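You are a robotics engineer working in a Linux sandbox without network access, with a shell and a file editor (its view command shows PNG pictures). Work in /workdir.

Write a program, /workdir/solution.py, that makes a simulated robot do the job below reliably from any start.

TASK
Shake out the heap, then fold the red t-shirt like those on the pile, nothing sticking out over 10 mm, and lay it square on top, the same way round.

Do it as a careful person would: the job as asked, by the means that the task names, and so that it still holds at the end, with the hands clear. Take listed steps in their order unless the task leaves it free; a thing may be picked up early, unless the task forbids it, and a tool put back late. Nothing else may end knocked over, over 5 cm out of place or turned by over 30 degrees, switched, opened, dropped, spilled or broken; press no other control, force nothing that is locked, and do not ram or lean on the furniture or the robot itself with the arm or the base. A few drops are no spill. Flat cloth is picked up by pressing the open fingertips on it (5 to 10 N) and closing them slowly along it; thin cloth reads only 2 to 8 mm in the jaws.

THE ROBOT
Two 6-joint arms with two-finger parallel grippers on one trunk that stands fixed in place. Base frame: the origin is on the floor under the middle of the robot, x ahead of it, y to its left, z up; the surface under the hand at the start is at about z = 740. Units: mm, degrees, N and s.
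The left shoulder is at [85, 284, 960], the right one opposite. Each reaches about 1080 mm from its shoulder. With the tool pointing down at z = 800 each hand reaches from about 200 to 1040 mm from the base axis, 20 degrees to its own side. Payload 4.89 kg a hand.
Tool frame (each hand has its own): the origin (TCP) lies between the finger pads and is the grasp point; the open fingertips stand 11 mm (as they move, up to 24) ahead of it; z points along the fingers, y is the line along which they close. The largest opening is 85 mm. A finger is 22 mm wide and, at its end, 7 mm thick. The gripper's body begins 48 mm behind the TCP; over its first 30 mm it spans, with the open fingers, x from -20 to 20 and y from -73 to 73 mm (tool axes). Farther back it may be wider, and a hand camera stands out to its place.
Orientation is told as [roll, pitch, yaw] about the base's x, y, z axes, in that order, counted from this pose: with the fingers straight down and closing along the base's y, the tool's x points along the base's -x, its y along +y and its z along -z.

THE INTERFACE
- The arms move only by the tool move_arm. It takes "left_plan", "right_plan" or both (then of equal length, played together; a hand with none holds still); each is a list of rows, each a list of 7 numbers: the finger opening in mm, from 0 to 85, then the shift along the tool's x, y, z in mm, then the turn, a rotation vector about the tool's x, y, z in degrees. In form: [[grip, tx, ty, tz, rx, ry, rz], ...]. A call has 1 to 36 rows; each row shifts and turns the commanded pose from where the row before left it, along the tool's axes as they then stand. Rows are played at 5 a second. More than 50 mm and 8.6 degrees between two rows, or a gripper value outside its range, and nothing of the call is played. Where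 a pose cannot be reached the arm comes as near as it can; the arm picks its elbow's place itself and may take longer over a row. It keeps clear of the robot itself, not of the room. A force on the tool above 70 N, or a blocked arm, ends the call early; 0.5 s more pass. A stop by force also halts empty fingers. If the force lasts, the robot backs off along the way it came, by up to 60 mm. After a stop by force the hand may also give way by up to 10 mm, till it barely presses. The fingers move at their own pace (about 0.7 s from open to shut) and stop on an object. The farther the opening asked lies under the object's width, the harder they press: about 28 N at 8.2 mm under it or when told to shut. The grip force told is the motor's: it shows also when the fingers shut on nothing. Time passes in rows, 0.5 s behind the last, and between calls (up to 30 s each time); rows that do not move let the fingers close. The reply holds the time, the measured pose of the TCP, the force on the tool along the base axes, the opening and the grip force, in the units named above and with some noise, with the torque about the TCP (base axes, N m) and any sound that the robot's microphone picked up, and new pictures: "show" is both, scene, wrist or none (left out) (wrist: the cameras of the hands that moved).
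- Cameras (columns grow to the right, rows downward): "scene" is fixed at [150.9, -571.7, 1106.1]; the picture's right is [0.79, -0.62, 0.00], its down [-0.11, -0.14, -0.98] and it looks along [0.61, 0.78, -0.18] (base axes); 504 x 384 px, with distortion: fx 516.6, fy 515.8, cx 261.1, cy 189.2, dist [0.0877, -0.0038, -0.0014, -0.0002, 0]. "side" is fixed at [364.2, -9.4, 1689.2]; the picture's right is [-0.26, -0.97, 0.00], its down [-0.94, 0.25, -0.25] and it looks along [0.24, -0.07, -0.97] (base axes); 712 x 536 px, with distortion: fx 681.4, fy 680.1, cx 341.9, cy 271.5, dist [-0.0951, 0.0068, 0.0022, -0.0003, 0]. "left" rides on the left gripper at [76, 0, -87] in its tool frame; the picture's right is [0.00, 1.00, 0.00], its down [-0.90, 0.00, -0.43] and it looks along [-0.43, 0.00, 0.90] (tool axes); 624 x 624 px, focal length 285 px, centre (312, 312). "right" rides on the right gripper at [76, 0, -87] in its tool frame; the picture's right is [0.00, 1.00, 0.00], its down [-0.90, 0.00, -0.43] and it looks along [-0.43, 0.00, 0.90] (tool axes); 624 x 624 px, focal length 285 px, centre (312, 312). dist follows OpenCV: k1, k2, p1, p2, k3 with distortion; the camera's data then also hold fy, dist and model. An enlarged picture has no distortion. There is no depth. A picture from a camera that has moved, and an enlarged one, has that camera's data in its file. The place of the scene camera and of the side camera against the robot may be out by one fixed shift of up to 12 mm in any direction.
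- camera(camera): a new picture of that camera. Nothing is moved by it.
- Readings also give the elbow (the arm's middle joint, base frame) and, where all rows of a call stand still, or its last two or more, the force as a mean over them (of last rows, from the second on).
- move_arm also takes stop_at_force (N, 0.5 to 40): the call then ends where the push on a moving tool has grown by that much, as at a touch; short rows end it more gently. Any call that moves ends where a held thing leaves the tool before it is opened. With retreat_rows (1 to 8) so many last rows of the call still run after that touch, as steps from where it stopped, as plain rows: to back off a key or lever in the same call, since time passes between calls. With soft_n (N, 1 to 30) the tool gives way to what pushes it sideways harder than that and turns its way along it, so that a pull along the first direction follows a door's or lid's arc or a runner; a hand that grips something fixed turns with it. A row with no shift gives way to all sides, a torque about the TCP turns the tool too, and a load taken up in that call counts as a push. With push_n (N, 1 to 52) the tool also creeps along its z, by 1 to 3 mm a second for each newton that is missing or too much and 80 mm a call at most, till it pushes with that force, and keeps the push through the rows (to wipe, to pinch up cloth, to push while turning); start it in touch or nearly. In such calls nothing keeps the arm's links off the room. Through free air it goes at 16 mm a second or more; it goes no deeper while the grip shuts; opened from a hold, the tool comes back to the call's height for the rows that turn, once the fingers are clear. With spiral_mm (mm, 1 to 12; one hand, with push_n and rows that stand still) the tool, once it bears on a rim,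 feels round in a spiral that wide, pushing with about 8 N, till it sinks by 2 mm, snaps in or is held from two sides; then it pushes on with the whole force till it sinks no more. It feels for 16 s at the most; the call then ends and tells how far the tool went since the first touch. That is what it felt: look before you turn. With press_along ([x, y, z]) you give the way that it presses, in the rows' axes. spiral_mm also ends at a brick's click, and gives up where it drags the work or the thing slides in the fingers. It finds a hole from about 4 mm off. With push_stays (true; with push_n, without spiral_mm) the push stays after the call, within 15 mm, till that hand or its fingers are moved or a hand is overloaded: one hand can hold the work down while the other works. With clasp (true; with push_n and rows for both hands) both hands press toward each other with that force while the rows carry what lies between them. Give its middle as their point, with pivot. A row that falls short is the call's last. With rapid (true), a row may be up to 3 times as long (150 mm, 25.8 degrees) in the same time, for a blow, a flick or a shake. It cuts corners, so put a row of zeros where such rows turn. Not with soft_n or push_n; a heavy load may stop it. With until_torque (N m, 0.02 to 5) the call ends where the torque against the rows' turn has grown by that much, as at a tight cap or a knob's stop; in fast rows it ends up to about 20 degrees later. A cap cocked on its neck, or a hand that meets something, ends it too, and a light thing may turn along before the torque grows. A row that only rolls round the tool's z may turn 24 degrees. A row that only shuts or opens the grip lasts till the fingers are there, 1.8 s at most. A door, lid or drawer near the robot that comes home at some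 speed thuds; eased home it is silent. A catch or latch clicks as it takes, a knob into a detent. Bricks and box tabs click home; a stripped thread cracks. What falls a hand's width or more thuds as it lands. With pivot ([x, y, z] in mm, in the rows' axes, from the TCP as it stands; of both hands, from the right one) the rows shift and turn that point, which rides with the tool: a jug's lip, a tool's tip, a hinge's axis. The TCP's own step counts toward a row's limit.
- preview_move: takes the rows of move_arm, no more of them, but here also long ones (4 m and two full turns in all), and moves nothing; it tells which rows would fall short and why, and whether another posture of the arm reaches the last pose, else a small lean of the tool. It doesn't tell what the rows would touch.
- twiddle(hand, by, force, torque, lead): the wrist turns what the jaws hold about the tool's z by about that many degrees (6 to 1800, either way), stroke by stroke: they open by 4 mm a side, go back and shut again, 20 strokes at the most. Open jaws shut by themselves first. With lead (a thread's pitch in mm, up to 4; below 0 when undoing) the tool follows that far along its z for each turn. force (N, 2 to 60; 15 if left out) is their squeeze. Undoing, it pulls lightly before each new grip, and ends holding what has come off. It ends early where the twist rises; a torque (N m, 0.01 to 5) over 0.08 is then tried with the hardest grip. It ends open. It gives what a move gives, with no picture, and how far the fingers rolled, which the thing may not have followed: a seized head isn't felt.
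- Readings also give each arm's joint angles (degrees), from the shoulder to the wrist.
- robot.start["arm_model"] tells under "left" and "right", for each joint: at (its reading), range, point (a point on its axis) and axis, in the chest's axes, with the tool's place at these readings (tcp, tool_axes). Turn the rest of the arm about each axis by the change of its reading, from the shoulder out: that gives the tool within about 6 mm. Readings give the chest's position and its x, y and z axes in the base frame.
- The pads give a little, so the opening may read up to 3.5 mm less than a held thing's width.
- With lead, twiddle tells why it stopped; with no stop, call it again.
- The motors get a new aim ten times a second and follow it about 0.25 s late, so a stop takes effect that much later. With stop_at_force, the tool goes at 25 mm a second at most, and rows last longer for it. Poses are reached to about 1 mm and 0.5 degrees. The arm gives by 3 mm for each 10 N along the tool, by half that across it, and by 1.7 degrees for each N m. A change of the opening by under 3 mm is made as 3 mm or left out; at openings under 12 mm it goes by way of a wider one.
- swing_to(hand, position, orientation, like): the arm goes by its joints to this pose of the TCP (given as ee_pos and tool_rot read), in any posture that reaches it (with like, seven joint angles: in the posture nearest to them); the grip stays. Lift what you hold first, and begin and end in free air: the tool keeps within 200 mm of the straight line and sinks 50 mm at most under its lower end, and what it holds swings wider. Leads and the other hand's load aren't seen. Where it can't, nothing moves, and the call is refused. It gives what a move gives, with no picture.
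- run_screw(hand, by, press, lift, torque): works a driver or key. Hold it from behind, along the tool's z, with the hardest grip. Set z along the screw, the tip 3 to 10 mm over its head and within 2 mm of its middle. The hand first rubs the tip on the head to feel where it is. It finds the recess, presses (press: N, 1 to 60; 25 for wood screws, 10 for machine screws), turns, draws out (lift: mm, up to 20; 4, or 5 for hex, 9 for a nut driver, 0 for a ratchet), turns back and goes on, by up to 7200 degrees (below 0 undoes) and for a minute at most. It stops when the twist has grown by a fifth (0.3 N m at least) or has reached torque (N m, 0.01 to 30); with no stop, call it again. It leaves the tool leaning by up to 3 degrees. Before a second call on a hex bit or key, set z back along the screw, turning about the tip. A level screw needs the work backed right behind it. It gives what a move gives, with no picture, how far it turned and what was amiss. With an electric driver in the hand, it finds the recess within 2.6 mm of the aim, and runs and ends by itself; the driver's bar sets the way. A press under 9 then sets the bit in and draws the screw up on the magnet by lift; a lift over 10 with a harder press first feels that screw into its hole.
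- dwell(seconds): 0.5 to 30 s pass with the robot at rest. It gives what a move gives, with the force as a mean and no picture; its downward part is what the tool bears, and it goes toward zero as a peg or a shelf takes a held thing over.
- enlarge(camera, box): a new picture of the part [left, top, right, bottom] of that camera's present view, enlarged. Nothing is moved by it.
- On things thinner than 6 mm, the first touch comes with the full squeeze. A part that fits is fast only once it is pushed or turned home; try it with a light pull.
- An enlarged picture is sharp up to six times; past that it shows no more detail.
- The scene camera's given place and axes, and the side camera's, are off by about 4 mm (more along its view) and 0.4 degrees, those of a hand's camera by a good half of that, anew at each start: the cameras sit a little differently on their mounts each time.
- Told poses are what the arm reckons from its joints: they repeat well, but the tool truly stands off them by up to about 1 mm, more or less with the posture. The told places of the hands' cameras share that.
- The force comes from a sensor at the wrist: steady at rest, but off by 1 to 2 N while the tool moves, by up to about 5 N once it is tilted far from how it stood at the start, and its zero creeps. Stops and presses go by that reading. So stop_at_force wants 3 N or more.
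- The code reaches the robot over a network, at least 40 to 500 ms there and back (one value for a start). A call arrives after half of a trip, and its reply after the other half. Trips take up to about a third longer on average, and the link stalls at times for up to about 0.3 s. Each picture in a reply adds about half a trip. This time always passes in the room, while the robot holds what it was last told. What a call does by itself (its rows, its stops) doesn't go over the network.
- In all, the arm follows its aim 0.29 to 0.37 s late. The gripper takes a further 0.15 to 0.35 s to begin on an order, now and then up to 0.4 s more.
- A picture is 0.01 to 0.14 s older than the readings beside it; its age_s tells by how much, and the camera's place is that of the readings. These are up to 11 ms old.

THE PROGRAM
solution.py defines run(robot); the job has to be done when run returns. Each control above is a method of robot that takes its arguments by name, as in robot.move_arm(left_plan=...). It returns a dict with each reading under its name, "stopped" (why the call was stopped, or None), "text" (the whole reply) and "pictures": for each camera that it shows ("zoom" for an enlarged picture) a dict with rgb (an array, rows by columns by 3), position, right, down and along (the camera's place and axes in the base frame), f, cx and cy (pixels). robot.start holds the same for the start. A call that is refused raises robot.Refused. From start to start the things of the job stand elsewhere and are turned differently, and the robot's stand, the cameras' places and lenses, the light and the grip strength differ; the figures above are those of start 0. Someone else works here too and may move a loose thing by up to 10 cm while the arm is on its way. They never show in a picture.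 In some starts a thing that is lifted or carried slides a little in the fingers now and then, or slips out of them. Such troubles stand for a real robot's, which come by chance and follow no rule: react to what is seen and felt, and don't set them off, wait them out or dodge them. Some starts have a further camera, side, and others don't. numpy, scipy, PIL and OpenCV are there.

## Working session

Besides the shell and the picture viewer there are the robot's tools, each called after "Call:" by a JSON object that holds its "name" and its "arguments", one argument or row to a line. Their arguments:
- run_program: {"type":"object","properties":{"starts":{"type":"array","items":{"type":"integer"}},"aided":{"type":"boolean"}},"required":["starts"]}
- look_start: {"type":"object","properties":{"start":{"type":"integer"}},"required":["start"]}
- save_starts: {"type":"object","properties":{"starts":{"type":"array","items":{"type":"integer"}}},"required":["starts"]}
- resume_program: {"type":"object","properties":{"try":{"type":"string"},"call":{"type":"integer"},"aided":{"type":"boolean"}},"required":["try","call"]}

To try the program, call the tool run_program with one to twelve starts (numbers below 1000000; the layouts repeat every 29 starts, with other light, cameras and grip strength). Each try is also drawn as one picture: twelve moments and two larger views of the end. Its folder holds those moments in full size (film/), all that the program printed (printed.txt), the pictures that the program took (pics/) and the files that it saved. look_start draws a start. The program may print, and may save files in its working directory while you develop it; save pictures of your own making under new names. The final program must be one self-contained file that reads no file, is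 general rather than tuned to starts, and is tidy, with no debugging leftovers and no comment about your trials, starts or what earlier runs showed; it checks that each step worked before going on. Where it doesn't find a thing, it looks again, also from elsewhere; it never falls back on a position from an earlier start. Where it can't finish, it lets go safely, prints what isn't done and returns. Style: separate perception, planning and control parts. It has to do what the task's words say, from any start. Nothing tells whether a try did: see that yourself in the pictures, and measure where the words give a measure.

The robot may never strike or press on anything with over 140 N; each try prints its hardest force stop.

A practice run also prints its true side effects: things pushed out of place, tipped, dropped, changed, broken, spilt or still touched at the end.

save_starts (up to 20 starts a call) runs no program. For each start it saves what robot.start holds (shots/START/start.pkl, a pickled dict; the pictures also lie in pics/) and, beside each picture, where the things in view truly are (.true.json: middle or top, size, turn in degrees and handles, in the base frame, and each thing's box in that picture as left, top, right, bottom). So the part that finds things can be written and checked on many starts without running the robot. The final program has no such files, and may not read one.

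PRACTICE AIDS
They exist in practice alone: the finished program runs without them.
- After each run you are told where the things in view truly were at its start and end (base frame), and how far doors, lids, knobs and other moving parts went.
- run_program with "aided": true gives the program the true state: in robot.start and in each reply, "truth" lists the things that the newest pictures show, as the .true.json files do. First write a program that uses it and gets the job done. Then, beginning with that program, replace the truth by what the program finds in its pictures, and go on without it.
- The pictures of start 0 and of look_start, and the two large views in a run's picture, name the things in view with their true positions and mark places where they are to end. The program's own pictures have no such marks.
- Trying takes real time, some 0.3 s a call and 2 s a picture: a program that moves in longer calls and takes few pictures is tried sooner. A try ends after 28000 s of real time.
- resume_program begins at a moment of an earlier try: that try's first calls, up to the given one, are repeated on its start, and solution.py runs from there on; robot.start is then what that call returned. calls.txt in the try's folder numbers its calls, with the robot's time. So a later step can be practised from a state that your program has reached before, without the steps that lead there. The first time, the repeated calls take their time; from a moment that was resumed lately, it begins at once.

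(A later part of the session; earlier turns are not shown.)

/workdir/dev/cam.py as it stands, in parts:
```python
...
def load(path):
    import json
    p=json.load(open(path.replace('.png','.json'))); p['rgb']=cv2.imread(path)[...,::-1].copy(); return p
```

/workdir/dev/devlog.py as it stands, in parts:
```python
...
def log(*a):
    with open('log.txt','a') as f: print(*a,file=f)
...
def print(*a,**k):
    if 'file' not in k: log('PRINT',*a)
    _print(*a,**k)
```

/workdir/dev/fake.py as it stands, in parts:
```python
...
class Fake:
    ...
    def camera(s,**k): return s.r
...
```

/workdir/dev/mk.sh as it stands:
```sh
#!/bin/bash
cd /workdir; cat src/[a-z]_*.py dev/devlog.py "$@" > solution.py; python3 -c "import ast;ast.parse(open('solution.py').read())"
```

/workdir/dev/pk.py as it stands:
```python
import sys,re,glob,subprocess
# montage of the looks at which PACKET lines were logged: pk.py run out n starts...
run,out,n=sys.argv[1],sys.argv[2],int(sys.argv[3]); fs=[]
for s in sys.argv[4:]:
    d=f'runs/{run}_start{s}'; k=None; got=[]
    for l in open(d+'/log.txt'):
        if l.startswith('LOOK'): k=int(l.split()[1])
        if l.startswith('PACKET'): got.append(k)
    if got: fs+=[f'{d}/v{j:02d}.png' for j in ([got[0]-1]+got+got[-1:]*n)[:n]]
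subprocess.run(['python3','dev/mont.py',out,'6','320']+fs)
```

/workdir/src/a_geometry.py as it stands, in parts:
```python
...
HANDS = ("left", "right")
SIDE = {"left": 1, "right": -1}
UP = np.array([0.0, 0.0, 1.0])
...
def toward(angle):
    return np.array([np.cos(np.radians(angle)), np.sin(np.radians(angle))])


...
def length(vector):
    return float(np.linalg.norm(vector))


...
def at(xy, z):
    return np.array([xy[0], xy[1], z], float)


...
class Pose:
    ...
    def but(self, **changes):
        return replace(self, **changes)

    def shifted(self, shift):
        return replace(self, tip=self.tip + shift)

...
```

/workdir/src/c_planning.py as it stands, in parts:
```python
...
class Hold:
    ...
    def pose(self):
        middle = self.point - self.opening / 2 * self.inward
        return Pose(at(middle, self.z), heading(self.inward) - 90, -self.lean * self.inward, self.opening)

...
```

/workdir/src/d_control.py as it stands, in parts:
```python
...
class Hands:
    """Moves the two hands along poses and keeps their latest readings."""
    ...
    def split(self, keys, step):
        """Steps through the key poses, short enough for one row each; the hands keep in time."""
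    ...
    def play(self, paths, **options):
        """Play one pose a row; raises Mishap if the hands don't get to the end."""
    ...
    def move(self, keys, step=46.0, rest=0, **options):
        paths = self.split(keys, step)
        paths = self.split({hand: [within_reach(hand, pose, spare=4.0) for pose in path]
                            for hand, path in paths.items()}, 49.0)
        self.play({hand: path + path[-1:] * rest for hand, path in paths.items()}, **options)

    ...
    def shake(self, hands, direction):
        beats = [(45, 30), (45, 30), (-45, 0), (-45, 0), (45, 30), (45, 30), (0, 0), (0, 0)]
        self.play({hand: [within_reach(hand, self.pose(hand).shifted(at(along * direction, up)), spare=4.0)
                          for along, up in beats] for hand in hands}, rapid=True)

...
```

```bash
cd /workdir; for s in 42 46 47; do echo == $s; grep -v "^  move" runs/024_start$s/log.txt | grep "PACKET\|PILE\|WIDTH\|MARGIN\|VARIANT" | cut -c1-260; done; ls runs/024_start42; python3 dev/pk.py 024 dev/a.png 3 42 46 47; cat dev/mont.py; cat dev/load.py; cat dev/fake.py
```

```text
== 42
PILE True [ 607. -227.] 4.9 190 174 781
VARIANT 13 {'v': 1, 'hem': 5}
WIDTH [82, 82, 82, 83, 82, 82, 85, 85, 85, 84, 83] end [386, 390, 392]
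WIDTH [101, 133, 161, 176, 178, 179, 135, 133, 132, 131, 130] end [386, 390, 392]
WIDTH [82, 81, 82, 80, 79, 78, 80, 79, 77, 77, 75] end [394, 391, 395]
WIDTH [81, 80, 80, 79, 79, 79, 77, 77, 76, 74, 72] end [394, 391, 395]
PACKET [458.  87.] ang 2.7 L 203 W 169 fill 0.90 out 11.0 lead 1.8 ["its front doesn't lie on top", 'something sticks out at a side', 'the hem sticks out beyond the shoulders'] onpile [-226.  242.] [-19. 412.] turn -2.2 False
MARGIN 39.83312193146783 {'left': [[8.0, 0.0], [0.0, 0.0], [0.0, 0.0], [0.0, 0.0], [-4.0, 4.0], [-0.0, 0.0], [0.0, 0.0], [-15.0, -1.0], [-30.0, -3.0]], 'right': [[8.0, 0.0], [0.0, 0.0], [0.0, 0.0], [0.0, 0.0], [0.0, 0.0], [0.0, 0.0], [0.0, 0.0], [-15.0, -1.0],
PACKET [ 595. -228.] ang 3.5 L 210 W 172 fill 0.87 out 8.2 lead 10.2 [] onpile [-117.  -87.] [93. 84.] turn -1.3 False
== 46
PILE True [ 763. -112.] 10.9 191 175 778
VARIANT 17 {'v': 1, 'hem': 15}
WIDTH [84, 86, 89, 89, 87, 87, 89, 88, 88, 87, 87] end [380, 388, 389]
WIDTH [105, 142, 171, 179, 183, 142, 138, 135, 135, 134, 133] end [380, 388, 389]
WIDTH [84, 85, 86, 88, 84, 84, 85, 84, 82, 82, 82] end [389, 389, 390]
WIDTH [75, 75, 78, 78, 77, 77, 76, 75, 73, 72, 72] end [389, 389, 390]
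PACKET [487. 138.] ang 13.0 L 207 W 172 fill 0.90 out 12.4 lead 2.4 ["its front doesn't lie on top", 'something sticks out at a side', 'the hem sticks out beyond the shoulders'] onpile [-325.  211.] [-119.  383.] turn 2.1 False
MARGIN 43.68120394194918 {'left': [[8.0, 2.0], [0.0, 0.0], [0.0, 0.0], [0.0, 0.0], [-13.0, 7.0], [-9.0, 5.0], [0.0, 0.0], [-15.0, -3.0], [-29.0, -6.0]], 'right': [[8.0, 2.0], [0.0, 0.0], [0.0, 0.0], [0.0, 0.0], [-6.0, -2.0], [0.0, 0.0], [0.0, 0.0], [-15.0, -3.
PACKET [ 758. -115.] ang 10.6 L 214 W 170 fill 0.92 out 2.6 lead 8.8 ["it isn't as long as those on the pile"] onpile [-112.  -87.] [102.  83.] turn -0.3 True
== 47
PILE True [ 680. -239.] -10.6 189 173 779
VARIANT 18 {'v': 1, 'hem': 15}
WIDTH [90, 91, 91, 90, 89, 90, 92, 93, 90, 85, 84] end [379, 383, 383]
WIDTH [99, 131, 160, 164, 160, 158, 128, 127, 126, 125, 124] end [379, 383, 383]
WIDTH [90, 89, 87, 87, 85, 85, 86, 86, 83, 79, 78] end [386, 385, 386]
WIDTH [76, 75, 76, 76, 73, 74, 73, 72, 72, 70, 67] end [386, 385, 386]
PACKET [459.  31.] ang 8.6 L 198 W 171 fill 0.91 out 8.2 lead 1.1 ["its front doesn't lie on top", 'the hem sticks out beyond the shoulders'] onpile [-371.  120.] [-151.  330.] turn 19.2 False
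MARGIN 43.42009286705493 {'left': [[8.0, 1.0], [0.0, 0.0], [0.0, 0.0], [0.0, 0.0], [-19.0, 15.0], [-14.0, 12.0], [-3.0, 3.0], [-15.0, 3.0], [-29.0, 6.0]], 'right': [[8.0, 1.0], [0.0, 0.0], [0.0, 0.0], [0.0, 0.0], [0.0, -0.0], [0.0, -0.0], [0.0, -0.0], [-15.0, 
PACKET [ 671. -236.] ang -10.5 L 209 W 171 fill 0.88 out 6.2 lead 9.5 [] onpile [-113.  -85.] [96. 86.] turn 0.1 True
calls.txt
film
film.png
log.txt
pics
printed.txt
solution.py
v01.png
v02.png
v03.png
v04.png
v05.png
v06.png
v07.png
v08.png
import sys,cv2,numpy as np,os
out,cols,size=sys.argv[1],int(sys.argv[2]),int(sys.argv[3]); ims=[]
fs=[f for f in sys.argv[4:] if os.path.exists(f)]; many=len({f.split('/')[1] for f in fs})>1
for f in fs:
    im=cv2.imread(f); k=size/max(im.shape[:2]); im=cv2.resize(im,None,fx=k,fy=k,interpolation=cv2.INTER_AREA if k<1 else cv2.INTER_CUBIC)
    cv2.putText(im,(f.split('/')[1].replace('start','')+' ' if many else '')+os.path.basename(f)[:-4],(3,14),0,0.5,(255,0,255),1); ims.append(im)
h=max(i.shape[0] for i in ims); w=max(i.shape[1] for i in ims); M=np.zeros(((len(ims)+cols-1)//cols*h,min(cols,len(ims))*w,3),'u1')
for k,im in enumerate(ims): M[k//cols*h:k//cols*h+im.shape[0],k%cols*w:k%cols*w+im.shape[1]]=im
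cv2.imwrite(out,M)
import glob,json,cv2,numpy as np,sys
src=''.join(open(f).read() for f in sorted(glob.glob('/workdir/src/[a-z]_*.py')))
import types; S=types.ModuleType('S'); sys.modules['S']=S; exec(compile(src,'S','exec'),S.__dict__)
def log(*a): print(*a)
S.log=log
def pic(path):
    p=json.load(open(path.replace('.png','.json'))); p['rgb']=cv2.imread(path)[...,::-1].copy(); return p
def photo(path):
    p=pic(path); ph=S.Photo(p)
    if 'zoom' in path:
        ph.clear[:]=1; ph.clear[ph.rgb.max(-1)<0.3]=0; ph.clear[:2]=ph.clear[-2:]=0; ph.clear[:,:2]=ph.clear[:,-2:]=0
    return ph
def truth(s):
    T={}
    for f in glob.glob(f'/workdir/shots/{s%29}/pics/*.true.json'):
        for t in json.load(open(f))['things']: T[t['name']]=t
    return T
def show(rgb): return np.ascontiguousarray(np.clip(rgb[::-1,::-1,::-1]*200,0,255).astype('u1'))
def px(grid,P):
    c=(np.asarray(P,float)-grid.low)/grid.step; n=np.array(grid.xy.shape[:2])-1; return np.round((n-c)[...,::-1]).astype('i4')
def tile(ims,cols,out,size=None):
    if size: ims=[cv2.resize(i,None,fx=size/max(i.shape),fy=size/max(i.shape),interpolation=cv2.INTER_AREA) for i in ims]
    h=max(i.shape[0] for i in ims); w=max(i.shape[1] for i in ims); rows=(len(ims)+cols-1)//cols; M=np.zeros((rows*h,cols*w,3),'u1')
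    for k,im in enumerate(ims): M[k//cols*h:k//cols*h+im.shape[0],k%cols*w:k%cols*w+im.shape[1]]=im
    cv2.imwrite(out,M)
def looks(run):
    """pairs of pictures taken with open jaws from lookouts, in order"""
    out=[]
    for f in sorted(glob.glob(f'/workdir/runs/{run}/pics/*_left.json')):
        g=f.replace('_left','_right')
        try: a,b=json.load(open(f)),json.load(open(g))
        except FileNotFoundError: continue
        if abs(a["position"][2]-b["position"][2])<6 and a["position"][2]>1050 and abs(a["position"][1]-b["position"][1])<330: out.append([f[:-5]+'.png',g[:-5]+'.png'])
    return out
def cloth_of(pair,z=744):
    ph=[photo(f) for f in pair]; return S.Cloth(ph,S.spot_shirt(ph),z)
"""Replays recorded pictures to run through the program's code paths offline."""
import sys,os,json,pickle,inspect,cv2,numpy as np,importlib.util,time
from scipy.spatial.transform import Rotation as R
os.makedirs('/tmp/fake',exist_ok=True); os.chdir('/tmp/fake'); os.system('rm -f log.txt v*.png')
spec=importlib.util.spec_from_file_location('sol','/workdir/solution.py'); S=importlib.util.module_from_spec(spec); sys.modules['sol']=S; spec.loader.exec_module(S)
RUN='/workdir/runs/018_start9/pics/'
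def pic(n,h):
    p=json.load(open(f'{RUN}{n:03d}_{h}.json')); p['rgb']=cv2.imread(f'{RUN}{n:03d}_{h}.png')[...,::-1].copy(); return p
class Fake:
    class Refused(Exception): pass
    def __init__(s,states,slip=(),miss=()):
        s.start=pickle.load(open('/workdir/shots/9/start.pkl','rb')); s.r=dict(s.start); s.states=states; s.k=0; s.n=0; s.pinches=0; s.slip=set(slip); s.miss=set(miss); s.carried=False
    def camera(s,**k): return s.r
    def enlarge(s,**k): print(k); return s.r
    def move_arm(s,left_plan=None,right_plan=None,show=None,**o):
        r=s.r=dict(s.r); r['stopped']=None; shut=False
        for h,plan in (('left',left_plan),('right',right_plan)):
            if plan is None: continue
            assert 1<=len(plan)<=36
            A=R.from_euler('xyz',r[h+'_tool_rot'],degrees=True).as_matrix()@S.POINTING_DOWN; p=np.array(r[h+'_ee_pos'],float); k=3 if o.get('rapid') else 1
            for row in plan:
                if np.linalg.norm(row[1:4])>50*k or np.linalg.norm(row[4:])>8.6*k: raise s.Refused(str(row))
                p=p+A@row[1:4]; A=A@R.from_rotvec(row[4:],degrees=True).as_matrix()
            r[h+'_ee_pos']=p.tolist(); r[h+'_tool_rot']=R.from_matrix(A@S.POINTING_DOWN.T).as_euler('xyz',degrees=True).tolist()
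            was=r[h+'_width']; g=plan[-1][0]
            if g==0 and was>5: shut=True
            r[h+'_width']=g if g>0 else (0.2 if s.pinches+1 in s.miss and shut else 2.5 if shut else was); r[h+'_force']=[0,0,o.get('push_n',0)]
            if g==0 and not shut and len(plan)>5:
                s.carried=True
                if s.pinches in s.slip: s.slip.discard(s.pinches); r['stopped']='the held thing left the tool'; r[h+'_width']=0.2
            if g>0 and s.carried: s.carried=False; s.k=min(s.k+1,len(s.states)-1)
        s.pinches+=shut; r['t']=r['t']+1+0.2*len(plan or left_plan)
        if show=='wrist':
            names=[f.function for f in inspect.stack()]
            n=s.states[s.k]
            if 'measure_pile' in names: n=5 if n<60 else 64
            elif 'survey' in names: n=1+s.n%3; s.n+=1
            r['pictures']={h:pic(n,h) for h in S.HANDS}
        return r
_f=S.Packet.faults; S.Packet.faults=lambda p,q:[f for f in _f(p,q) if 'wide' not in f]
_e=S.side_errors; S.side_errors=lambda *a:_e(*a)/2
CASES={'plain':([6,17,28,39,48,56,65,73],(),()),
       'miss':([6,17,28,39,48,56,65,73],(),(1,5,7,9,11)),
       'slip':([6,17,17,28,39,48,56,6,17,28,39,48,56,65,73],(1,7),()),
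       'askew':([6,17,28,39,48,56,65,65,65,73],(),()),
       'stuck':([6,17],(),())}
for c in sys.argv[1:]:
    t=time.process_time(); f=Fake(*CASES[c]); S.run(f); print(c,'t',f.r['t'],'state',f.k,'cpu %.0f'%(time.process_time()-t))
```

View /workdir/dev/a.png

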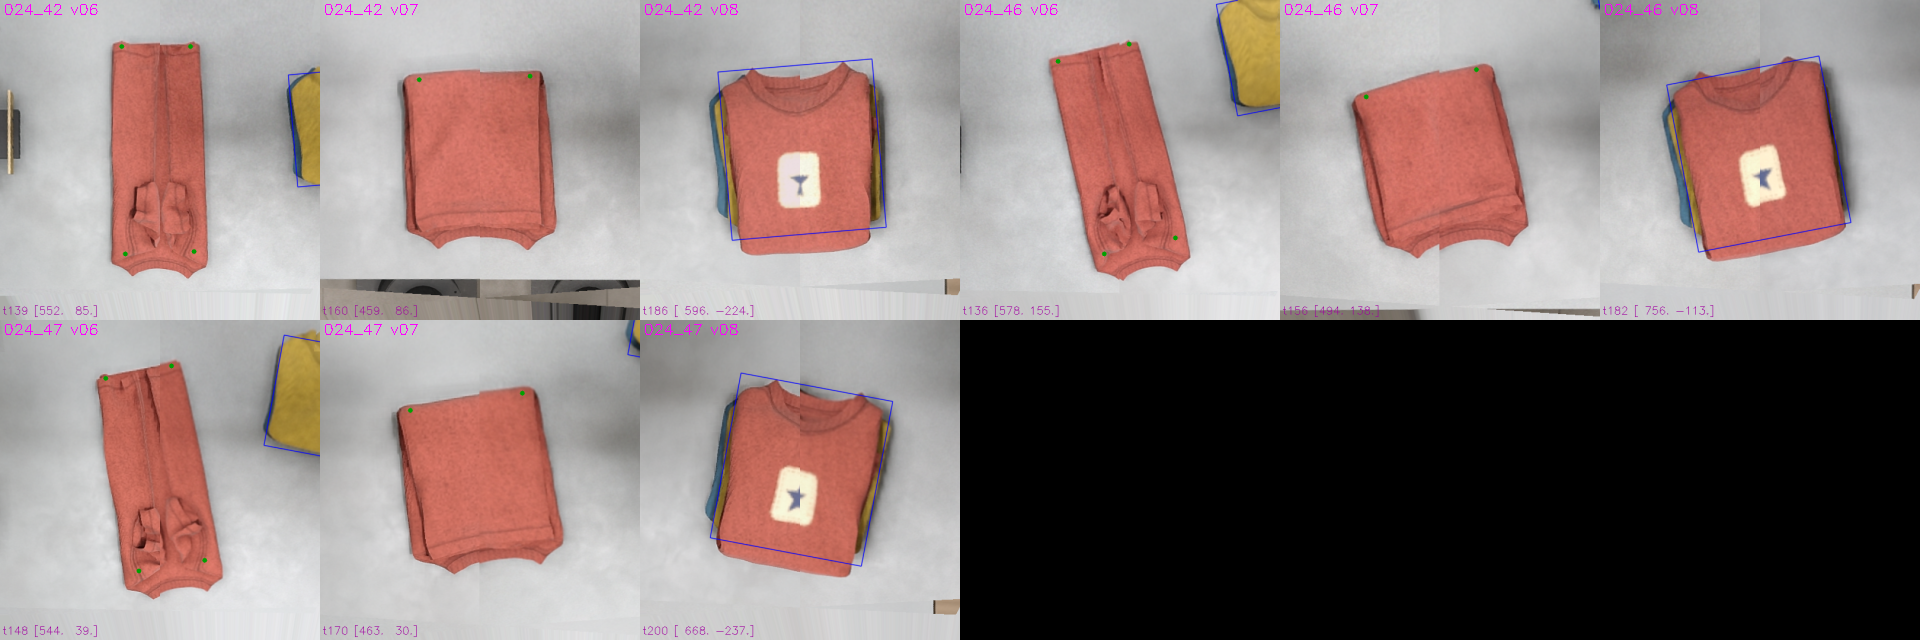

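```bash
cd /workdir; ls runs/024_start46/film runs/024_start46/pics | head -80; cat runs/024_start46/printed.txt | cut -c1-1200; python3 - <<'E'
import json,glob
for f in glob.glob('/workdir/shots/17/pics/*.true.json')[:1]:
    for t in json.load(open(f))['things']: print(t)
E
```

```text
runs/024_start46/film:
00_0s.png
01_14s.png
02_38s.png
03_49s.png
04_66s.png
05_80s.png
06_102s.png
07_114s.png
08_131s.png
09_150s.png
10_175s.png
11_187s.png

runs/024_start46/pics:
000_left.json
000_left.png
000_right.json
000_right.png
000_scene.json
000_scene.png
000_side.json
000_side.png
001_left.json
001_left.png
001_right.json
001_right.png
002_left.json
002_left.png
002_right.json
002_right.png
003_left.json
003_left.png
003_right.json
003_right.png
005_left.json
005_left.png
005_right.json
005_right.png
006_left.json
006_left.png
006_right.json
006_right.png
008_left.json
008_left.png
008_right.json
008_right.png
019_left.json
019_left.png
019_right.json
019_right.png
021_left.json
021_left.png
021_right.json
021_right.png
032_left.json
032_left.png
032_right.json
032_right.png
034_left.json
034_left.png
034_right.json
034_right.png
045_left.json
045_left.png
045_right.json
045_right.png
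047_left.json
047_left.png
047_right.json
047_right.png
055_left.json
055_left.png
055_right.json
055_right.png
056_left.json
056_left.png
056_right.json
056_right.png
064_left.json
Not done: it isn't as long as those on the pile.
{'name': 'patched red t-shirt', 'centre': [731.0, 107.0, 763.0], 'corners': [[680.0, 216.0, 745.0], [642.0, 21.0, 754.0], [797.0, 14.0, 764.0], [837.0, 110.0, 742.0]], 'top_z': 800.0, 'own_corners': [[645.0, 79.0, 742.0], [721.0, 27.0, 755.0], [796.0, 25.0, 751.0], [687.0, 205.0, 741.0]], 'lies_open': 0.24, 'neck': [842.0, 84.0, 755.0], 'box': [263, 327, 390, 467]}
{'name': 'long divider', 'centre': [595.0, 468.0, 757.0], 'size': [193.0, 4.0, 22.0], 'yaw': -180.0, 'tilt': 0, 'foot_top_z': [746.0, 768.0], 'box': [520, 222, 548, 339]}
{'name': 'short divider', 'centre': [595.0, 433.0, 757.0], 'size': [133.0, 4.0, 22.0], 'yaw': -180.0, 'tilt': 0, 'foot_top_z': [746.0, 768.0], 'box': [503, 241, 524, 323]}
{'name': 'short divider', 'centre': [595.0, 503.0, 757.0], 'size': [133.0, 4.0, 22.0], 'yaw': -180.0, 'tilt': 0, 'foot_top_z': [746.0, 768.0], 'box': [543, 237, 566, 318]}
{'name': 'long divider', 'centre': [595.0, 538.0, 757.0], 'size': [193.0, 4.0, 22.0], 'yaw': -180.0, 'tilt': 0, 'foot_top_z': [746.0, 768.0], 'box': [559, 217, 590, 333]}
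{'name': 'divider holder', 'centre': [595.0, 503.0, 746.0], 'size': [164.0, 80.0, 12.0], 'yaw': -90.0, 'tilt': 0, 'foot_top_z': [740.0, 752.0], 'box': [499, 251, 604, 308]}
{'name': 'short divider', 'centre': [595.0, 573.0, 757.0], 'size': [133.0, 4.0, 22.0], 'yaw': -180.0, 'tilt': 0, 'foot_top_z': [746.0, 768.0], 'box': [582, 232, 607, 313]}
{'name': 'green button tube', 'centre': [448.0, 537.0, 762.0], 'size': [27.0, 27.0, 44.0], 'yaw': -90.0, 'tilt': 0, 'foot_top_z': [740.0, 784.0], 'box': [545, 179, 569, 202]}
{'name': 'folded yellow t-shirt', 'centre': [765.0, -111.0, 770.0], 'size': [180.0, 199.0, 20.0], 'yaw': -80.0, 'tilt': 0, 'foot_top_z': [760.0, 781.0], 'box': [123, 360, 254, 502]}
{'name': 'folded blue t-shirt', 'centre': [769.0, -101.0, 750.0], 'size': [180.0, 199.0, 20.0], 'yaw': -82.0, 'tilt': 0, 'foot_top_z': [737.0, 762.0], 'box': [175, 365, 259, 501]}
{'name': 'pink chalk shaker', 'centre': [382.0, 500.0, 760.0], 'size': [28.0, 28.0, 41.0], 'yaw': -90.0, 'tilt': 0, 'foot_top_z': [740.0, 781.0], 'box': [517, 145, 540, 169]}
{'name': 'leaflet', 'centre': [849.0, 725.0, 873.0], 'size': [420.0, 193.0, 265.0], 'yaw': -90.0, 'tilt': 0, 'foot_top_z': [740.0, 1005.0], 'box': [574, 350, 725, 495]}
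{'name': 'blue darning wool', 'centre': [382.0, 575.0, 761.0], 'size': [29.0, 28.0, 42.0], 'yaw': -90.0, 'tilt': 0, 'foot_top_z': [740.0, 782.0], 'box': [557, 142, 581, 165]}
{'name': 'number four slice', 'centre': [655.0, -450.0, 749.0], 'size': [70.0, 47.0, 17.0], 'yaw': -180.0, 'tilt': 0, 'foot_top_z': [740.0, 757.0], 'box': [-29, 361, 2, 405]}
```

View /workdir/runs/024_start46/film.png

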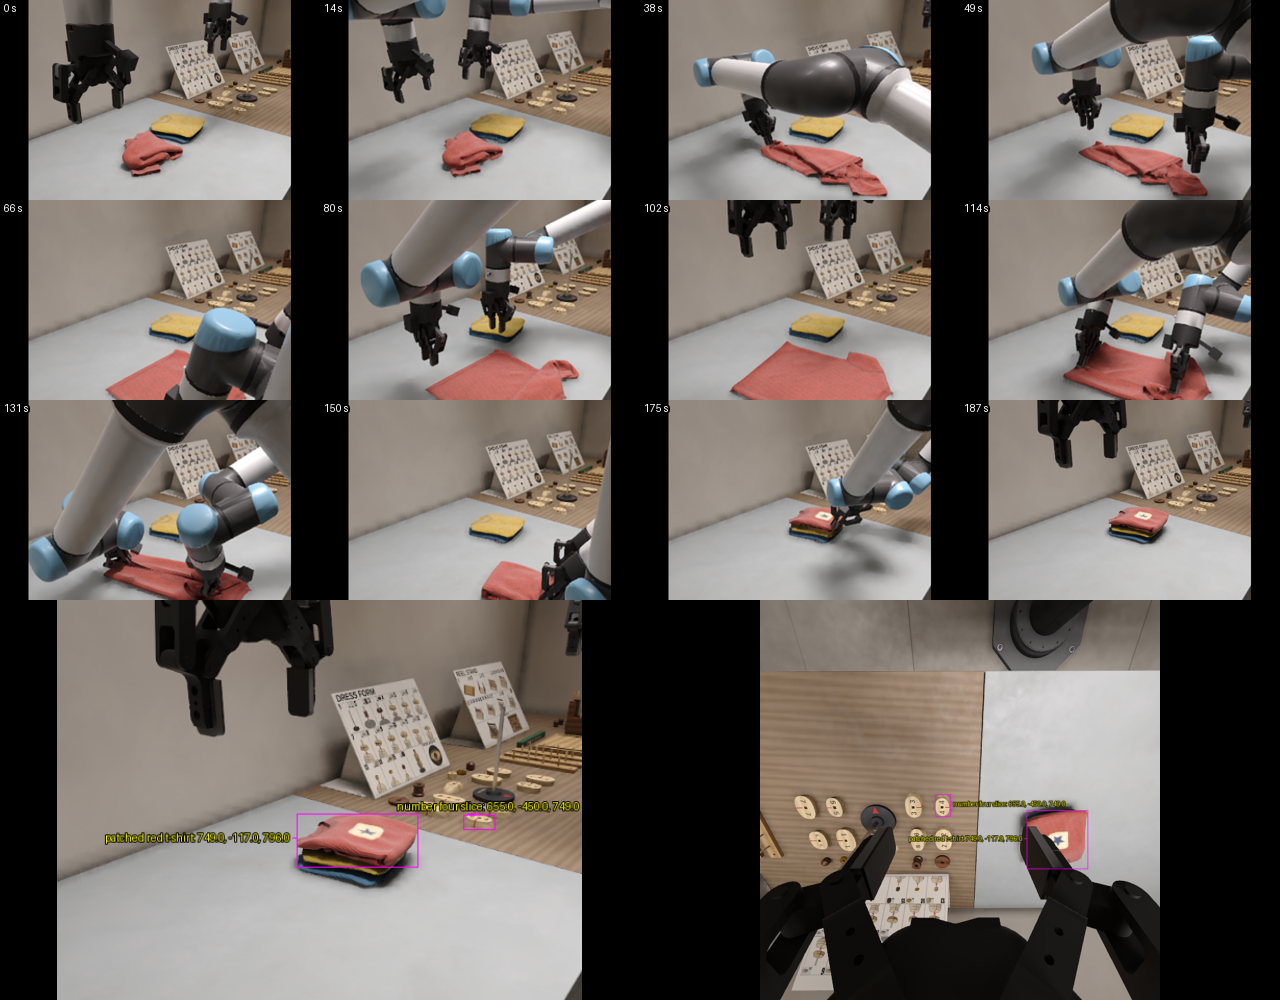

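```bash
cd /workdir; for d in runs/02[234]_start*; do echo -n "$(basename $d): "; python3 - $d <<'E'
import sys,re
out=[];t=0
for l in open(sys.argv[1]+'/log.txt'):
    if l.startswith('  move'): t=float(re.search(r' t ([\d.]+)',l).group(1))
    if l.startswith('SPREAD'): out.append(l.split()[1]+('(x)' if 'None' in l else ''))
    if l.startswith('LOOK') and 'print None' not in l and out: out[-1]+='^'
    if l.startswith('MISSED') or 'MISHAP' in l: out.append('!')
    if l.startswith('WIDTH'): out.append('-> fold at %.0f'%t); break
print(' '.join(out))
E
done
```

```text
022_start30: single ends hem -> fold at 133
022_start31: single ends hem -> fold at 124
022_start34: single ends hem -> fold at 112
022_start35: single ends single single^ ends^ sleeves hem -> fold at 240
022_start36: single ends hem -> fold at 125
022_start39: single single ends sleeves hem -> fold at 167
022_start40: single ends hem -> fold at 132
022_start41: single ends hem -> fold at 123
023_start42: single ends hem -> fold at 118
023_start43: single ends hem -> fold at 117
023_start44: single single^ ends hem^ sleeves(x) single single^ ends^ single ends^ single
023_start45: single ends^ single single ends single ends single single single ends
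023_start46: single ends hem -> fold at 120
023_start47: single ends hem -> fold at 124
023_start48: single single ends hem^ sleeves(x) single^ ends hem -> fold at 224
023_start49: single ends hem -> fold at 126
023_start52: single ends hem -> fold at 114
023_start53: single ends hem hem -> fold at 139
023_start54: single ends hem -> fold at 129
023_start55: single ends hem -> fold at 116
024_start30: single ends hem -> fold at 135
024_start31: single ends hem -> fold at 127
024_start36: single ends single^ single ends^ single single^
024_start40: single ends hem -> fold at 135
024_start41: single single ends sleeves hem -> fold at 178
024_start42: single ends hem -> fold at 122
024_start43: single ends single ends single^ single ends
024_start46: single ends hem -> fold at 119
024_start47: single ends hem -> fold at 130
024_start49: single ends hem -> fold at 130
024_start52: single ends hem -> fold at 119
024_start54: single ends single^ single ends single
```

```bash
cd /workdir; python3 dev/mont.py dev/a.png 8 240 runs/024_start36/v0[1-8].png runs/024_start43/v0[1-8].png runs/024_start54/v0[1-7].png runs/024_start54/v07.png runs/022_start35/v0[1-8].png; python3 dev/mont.py dev/b.png 8 240 runs/023_start44/v*.png runs/023_start45/v*.png runs/023_start48/v0[1-8].png; ls runs/023_start44/v* runs/023_start45/v* | wc -l
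```

```text
23
```

View /workdir/dev/a.png

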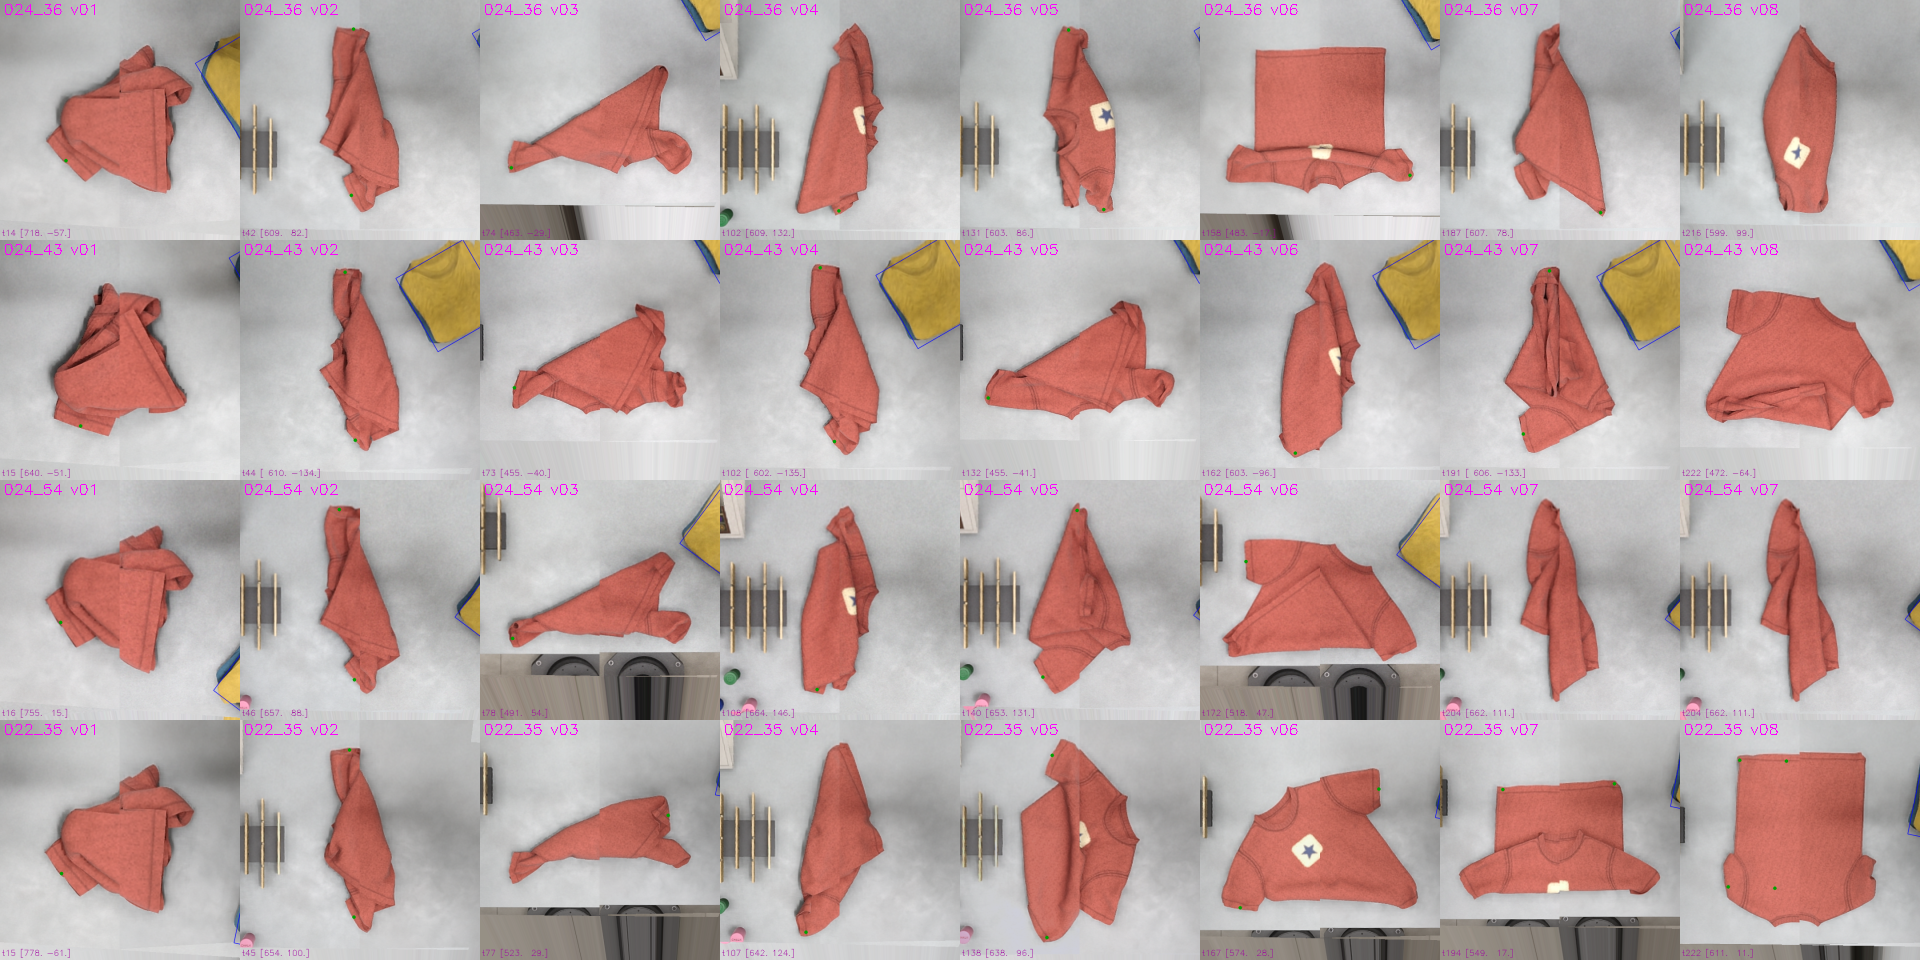

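View /workdir/dev/b.png

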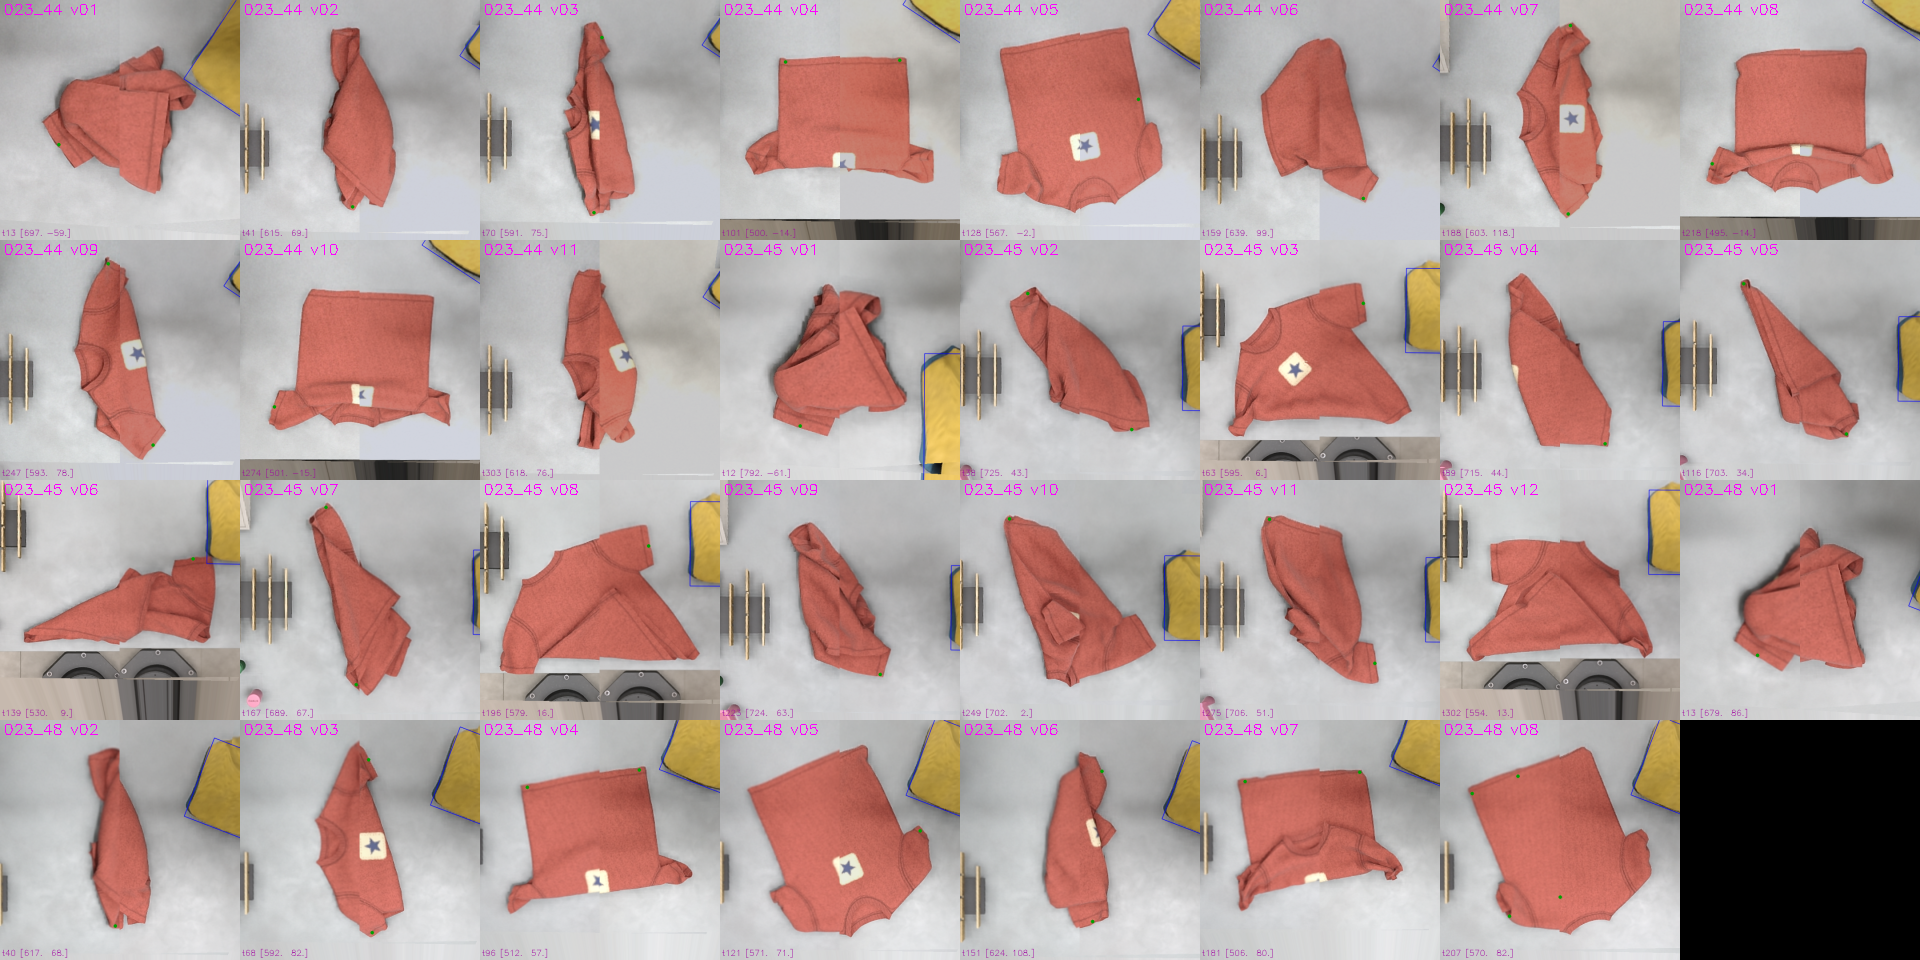

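```bash
cd /workdir; cat dev/resume.py; sed -n 18,34p runs/024_start36/calls.txt | cut -c1-150; grep "^  move" runs/024_start36/log.txt | sed -n 19,32p | cut -c1-220; for s in 43 54; do grep "^  move" runs/024_start$s/log.txt | grep -n rapid | head -2| cut -c1-200; done; python3 dev/mont.py dev/a.png 8 240 $(for s in 30 31 40 42 46 47 49 52; do echo runs/024_start$s/v01.png; done) $(for s in 30 31 40 42 46 47 49 52; do echo runs/024_start$s/v02.png; done) $(for s in 30 31 40 42 46 47 49 52; do echo runs/024_start$s/v03.png; done)
```

```text
def resumed(robot, place, pile=None):
    job=Job(robot)
    job.room=Room(WORKSPACE.xy[...,0]>290)
    job.pile=pile or Pile(Frame(np.array([616.,-135.]),17.1),189,173,782)
    if place is not None: job.look(np.array(place,float))
    return job
def snap(job,name):
    im=job.hands.robot.camera(camera='scene')['pictures']['scene']['rgb']; cv2.imwrite(name+'.png',im[...,::-1])
def widths(job,f):
    P=f.local(job.cloth.outline)
    for sd in (1,-1): log('WIDTH',[int((sd*P[abs(P[:,0]-u)<4,1]).max()) for u in (28,45,70,100,130,160,200,240,280,320,360)],P[:,0].max().round())
18 53.5 s move_arm
19 58.8 s move_arm
20 61.2 s move_arm
21 65.8 s move_arm
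22 68.3 s move_arm
23 74.2 s move_arm
24 79.5 s move_arm
25 81.2 s move_arm
26 82.8 s move_arm
27 84.4 s move_arm
28 88.0 s move_arm
29 90.5 s move_arm
30 96.6 s move_arm
31 98.7 s move_arm
32 102.5 s move_arm
33 107.8 s move_arm
34 109.4 s move_arm
  move 22 t 58.8 real 50 l [497, 165, 1049] 0 [0, 0] e7 w2.4 [0.0, -0.4, -0.5] r [501, -199, 1050] 177 [0, 0] e6 w1.6 [0.2, 0.7, 0.0]
  move 8 rapid t 61.2 real 28 l [497, 165, 1049] 0 [0, 0] e0 w2.4 [0.1, 0.0, -0.5] r [501, -199, 1050] 176 [1, 0] e0 w1.6 [-0.2, 0.0, -0.3]
  move 19 t 65.8 real 44 l [367, 168, 756] 0 [-25, 0] e1 w2.4 [0.0, -0.1, 0.1] r [369, -200, 757] 176 [-25, 0] e2 w1.6 [0.5, -0.4, -0.3]
  move 5 t 68.3 real 17 l [355, 168, 834] 0 [-25, 0] e0 w26.4 [-0.6, -0.5, -0.1] r [355, -200, 834] 176 [-25, 0] e1 w25.6 [0.3, -0.4, -0.4]
  move 25 t 74.2 real 9 l [541, 119, 1109] 0 [0, 2] e1 w85.2 [-0.2, 0.3, -0.2] r [541, -150, 1109] 0 [0, -2] e1 w85.2 [-0.2, -0.3, 0.0]
  move 10 t 79.5 real 8 l [354, 169, 825] 50 [0, 0] e0 w36.4 [0.1, -0.1, 0.4] r [479, -400, 1119] 0 [0, 0] e1 w85.2 [0.2, 0.4, 0.3]
  move 3 t 81.2 real 4 l [354, 170, 745] 50 [0, 0] e0 w36.4 [-0.1, -0.2, 0.6]
  move 4 push_n t 82.8 real 10 l [355, 169, 742] 50 [0, 0] e3 w36.9 [-0.4, -0.4, 6.3]
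  move 1 t 84.4 real 11 l [356, 169, 743] 50 [0, 0] e1 w2.8 [1.3, -1.1, 8.4]
  move 14 t 88.0 real 28 l [589, 96, 1215] 90 [1, 0] e5 w2.4 [-0.3, -0.1, -0.7]
  move 8 rapid t 90.5 real 20 l [589, 97, 1215] 90 [0, 0] e0 w2.4 [0.5, -0.2, 0.0]
  move 26 t 96.6 real 46 l [801, 96, 756] 90 [23, 1] e1 w2.4 [0.2, -0.4, 0.0]
  move 4 t 98.7 real 10 l [812, 96, 835] 90 [20, 2] e1 w25.6 [0.3, -0.3, -0.2]
  move 14 t 102.5 real 4 l [630, 232, 1109] 0 [0, 2] e1 w85.2 [0.4, -0.5, 0.2] r [630, -39, 1108] 0 [0, -2] e1 w85.2 [-0.2, 0.3, 0.4]
11:  move 8 rapid t 31.7 real 40 r [587, -111, 1216] 90 [0, 0] e1 w2.0 [0.3, -0.1, -0.1]
20:  move 8 rapid t 62.8 real 32 l [498, 151, 1051] 0 [0, 0] e0 w2.0 [-0.7, -0.4, 0.4] r [498, -217, 1051] 0 [0, 0] e0 w2.4 [-0.2, -0.1, -0.1]
11:  move 8 rapid t 33.4 real 27 l [635, 129, 1217] 90 [0, 0] e1 w2.4 [0.2, 0.2, -0.1]
20:  move 8 rapid t 64.7 real 26 l [547, 249, 1050] 0 [0, 0] e0 w2.8 [-0.3, -0.4, -0.2] r [546, -121, 1050] 180 [0, 0] e0 w2.0 [-0.2, 0.9, -0.1]
```

View /workdir/dev/a.png

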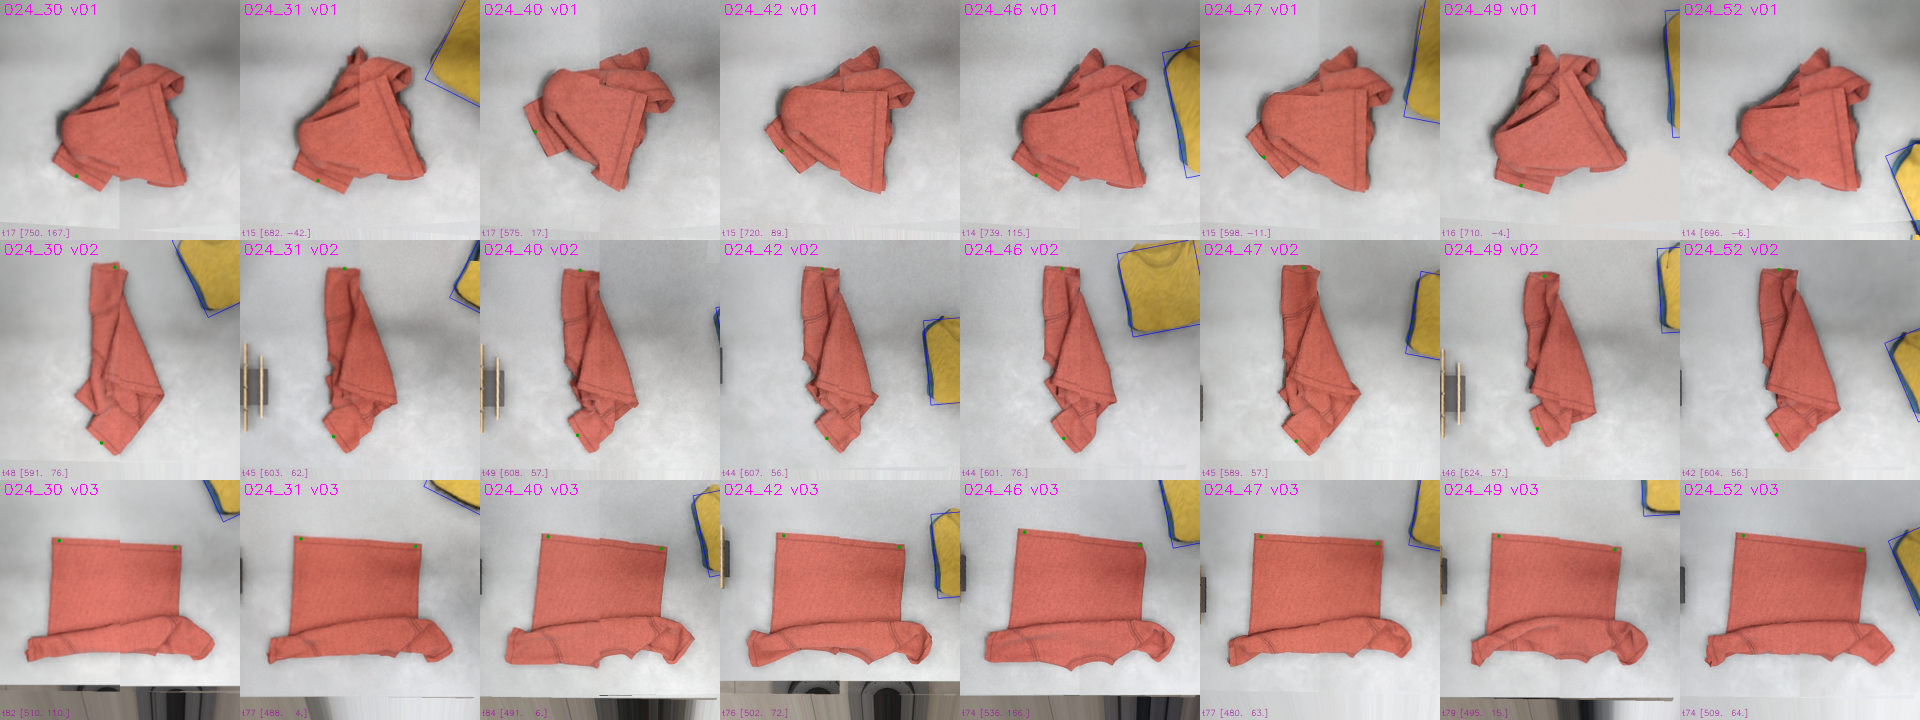

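```bash
cd /workdir; cp dev/e13.py dev/e13_keep.py; cat > dev/e14.py <<'E'
def snapz(H,r=260):
    c=np.mean([H.pose(h).tip for h in HANDS],axis=0); c[2]-=100; P=H.robot.camera(camera='scene')['pictures']['scene']
def run(robot):
    H=Hands(robot); H.grip={h:0.0 for h in HANDS}
    snapz(H); d=toward(180)
    H.shake(HANDS,d); snapz(H)
    # tilt: right hand up, left hand down
    a={h:H.pose(h) for h in HANDS}; mid=(a['left'].tip+a['right'].tip)/2; half=(a['left'].tip-a['right'].tip)/2; n=length(half)
    def tilt(deg,lift): return {h:a[h].but(tip=mid+lift*UP+SIDE[h]*(np.cos(np.radians(deg))*half-np.sin(np.radians(deg))*n*UP)) for h in HANDS}
    H.move({h:[tilt(25,20)[h],tilt(50,40)[h]] for h in HANDS}); snapz(H)
    H.shake(HANDS,d); snapz(H)
    H.move({h:[tilt(25,20)[h],tilt(0,0)[h]] for h in HANDS}); snapz(H)
    beats=[(80,50),(80,0),(-80,0),(-80,50),(80,50),(80,0),(-80,0),(-80,0),(0,0),(0,0)]
    H.play({h:[H.pose(h).shifted(at(x*d,z)) for x,z in [(40,25)]+[(80,50),(0,20),(-80,50),(0,0),(80,50),(0,20),(-80,50),(0,0),(0,0)]] for h in HANDS},rapid=True); snapz(H)
E
bash dev/mk.sh dev/e14.py
```

```text
(no output)
```

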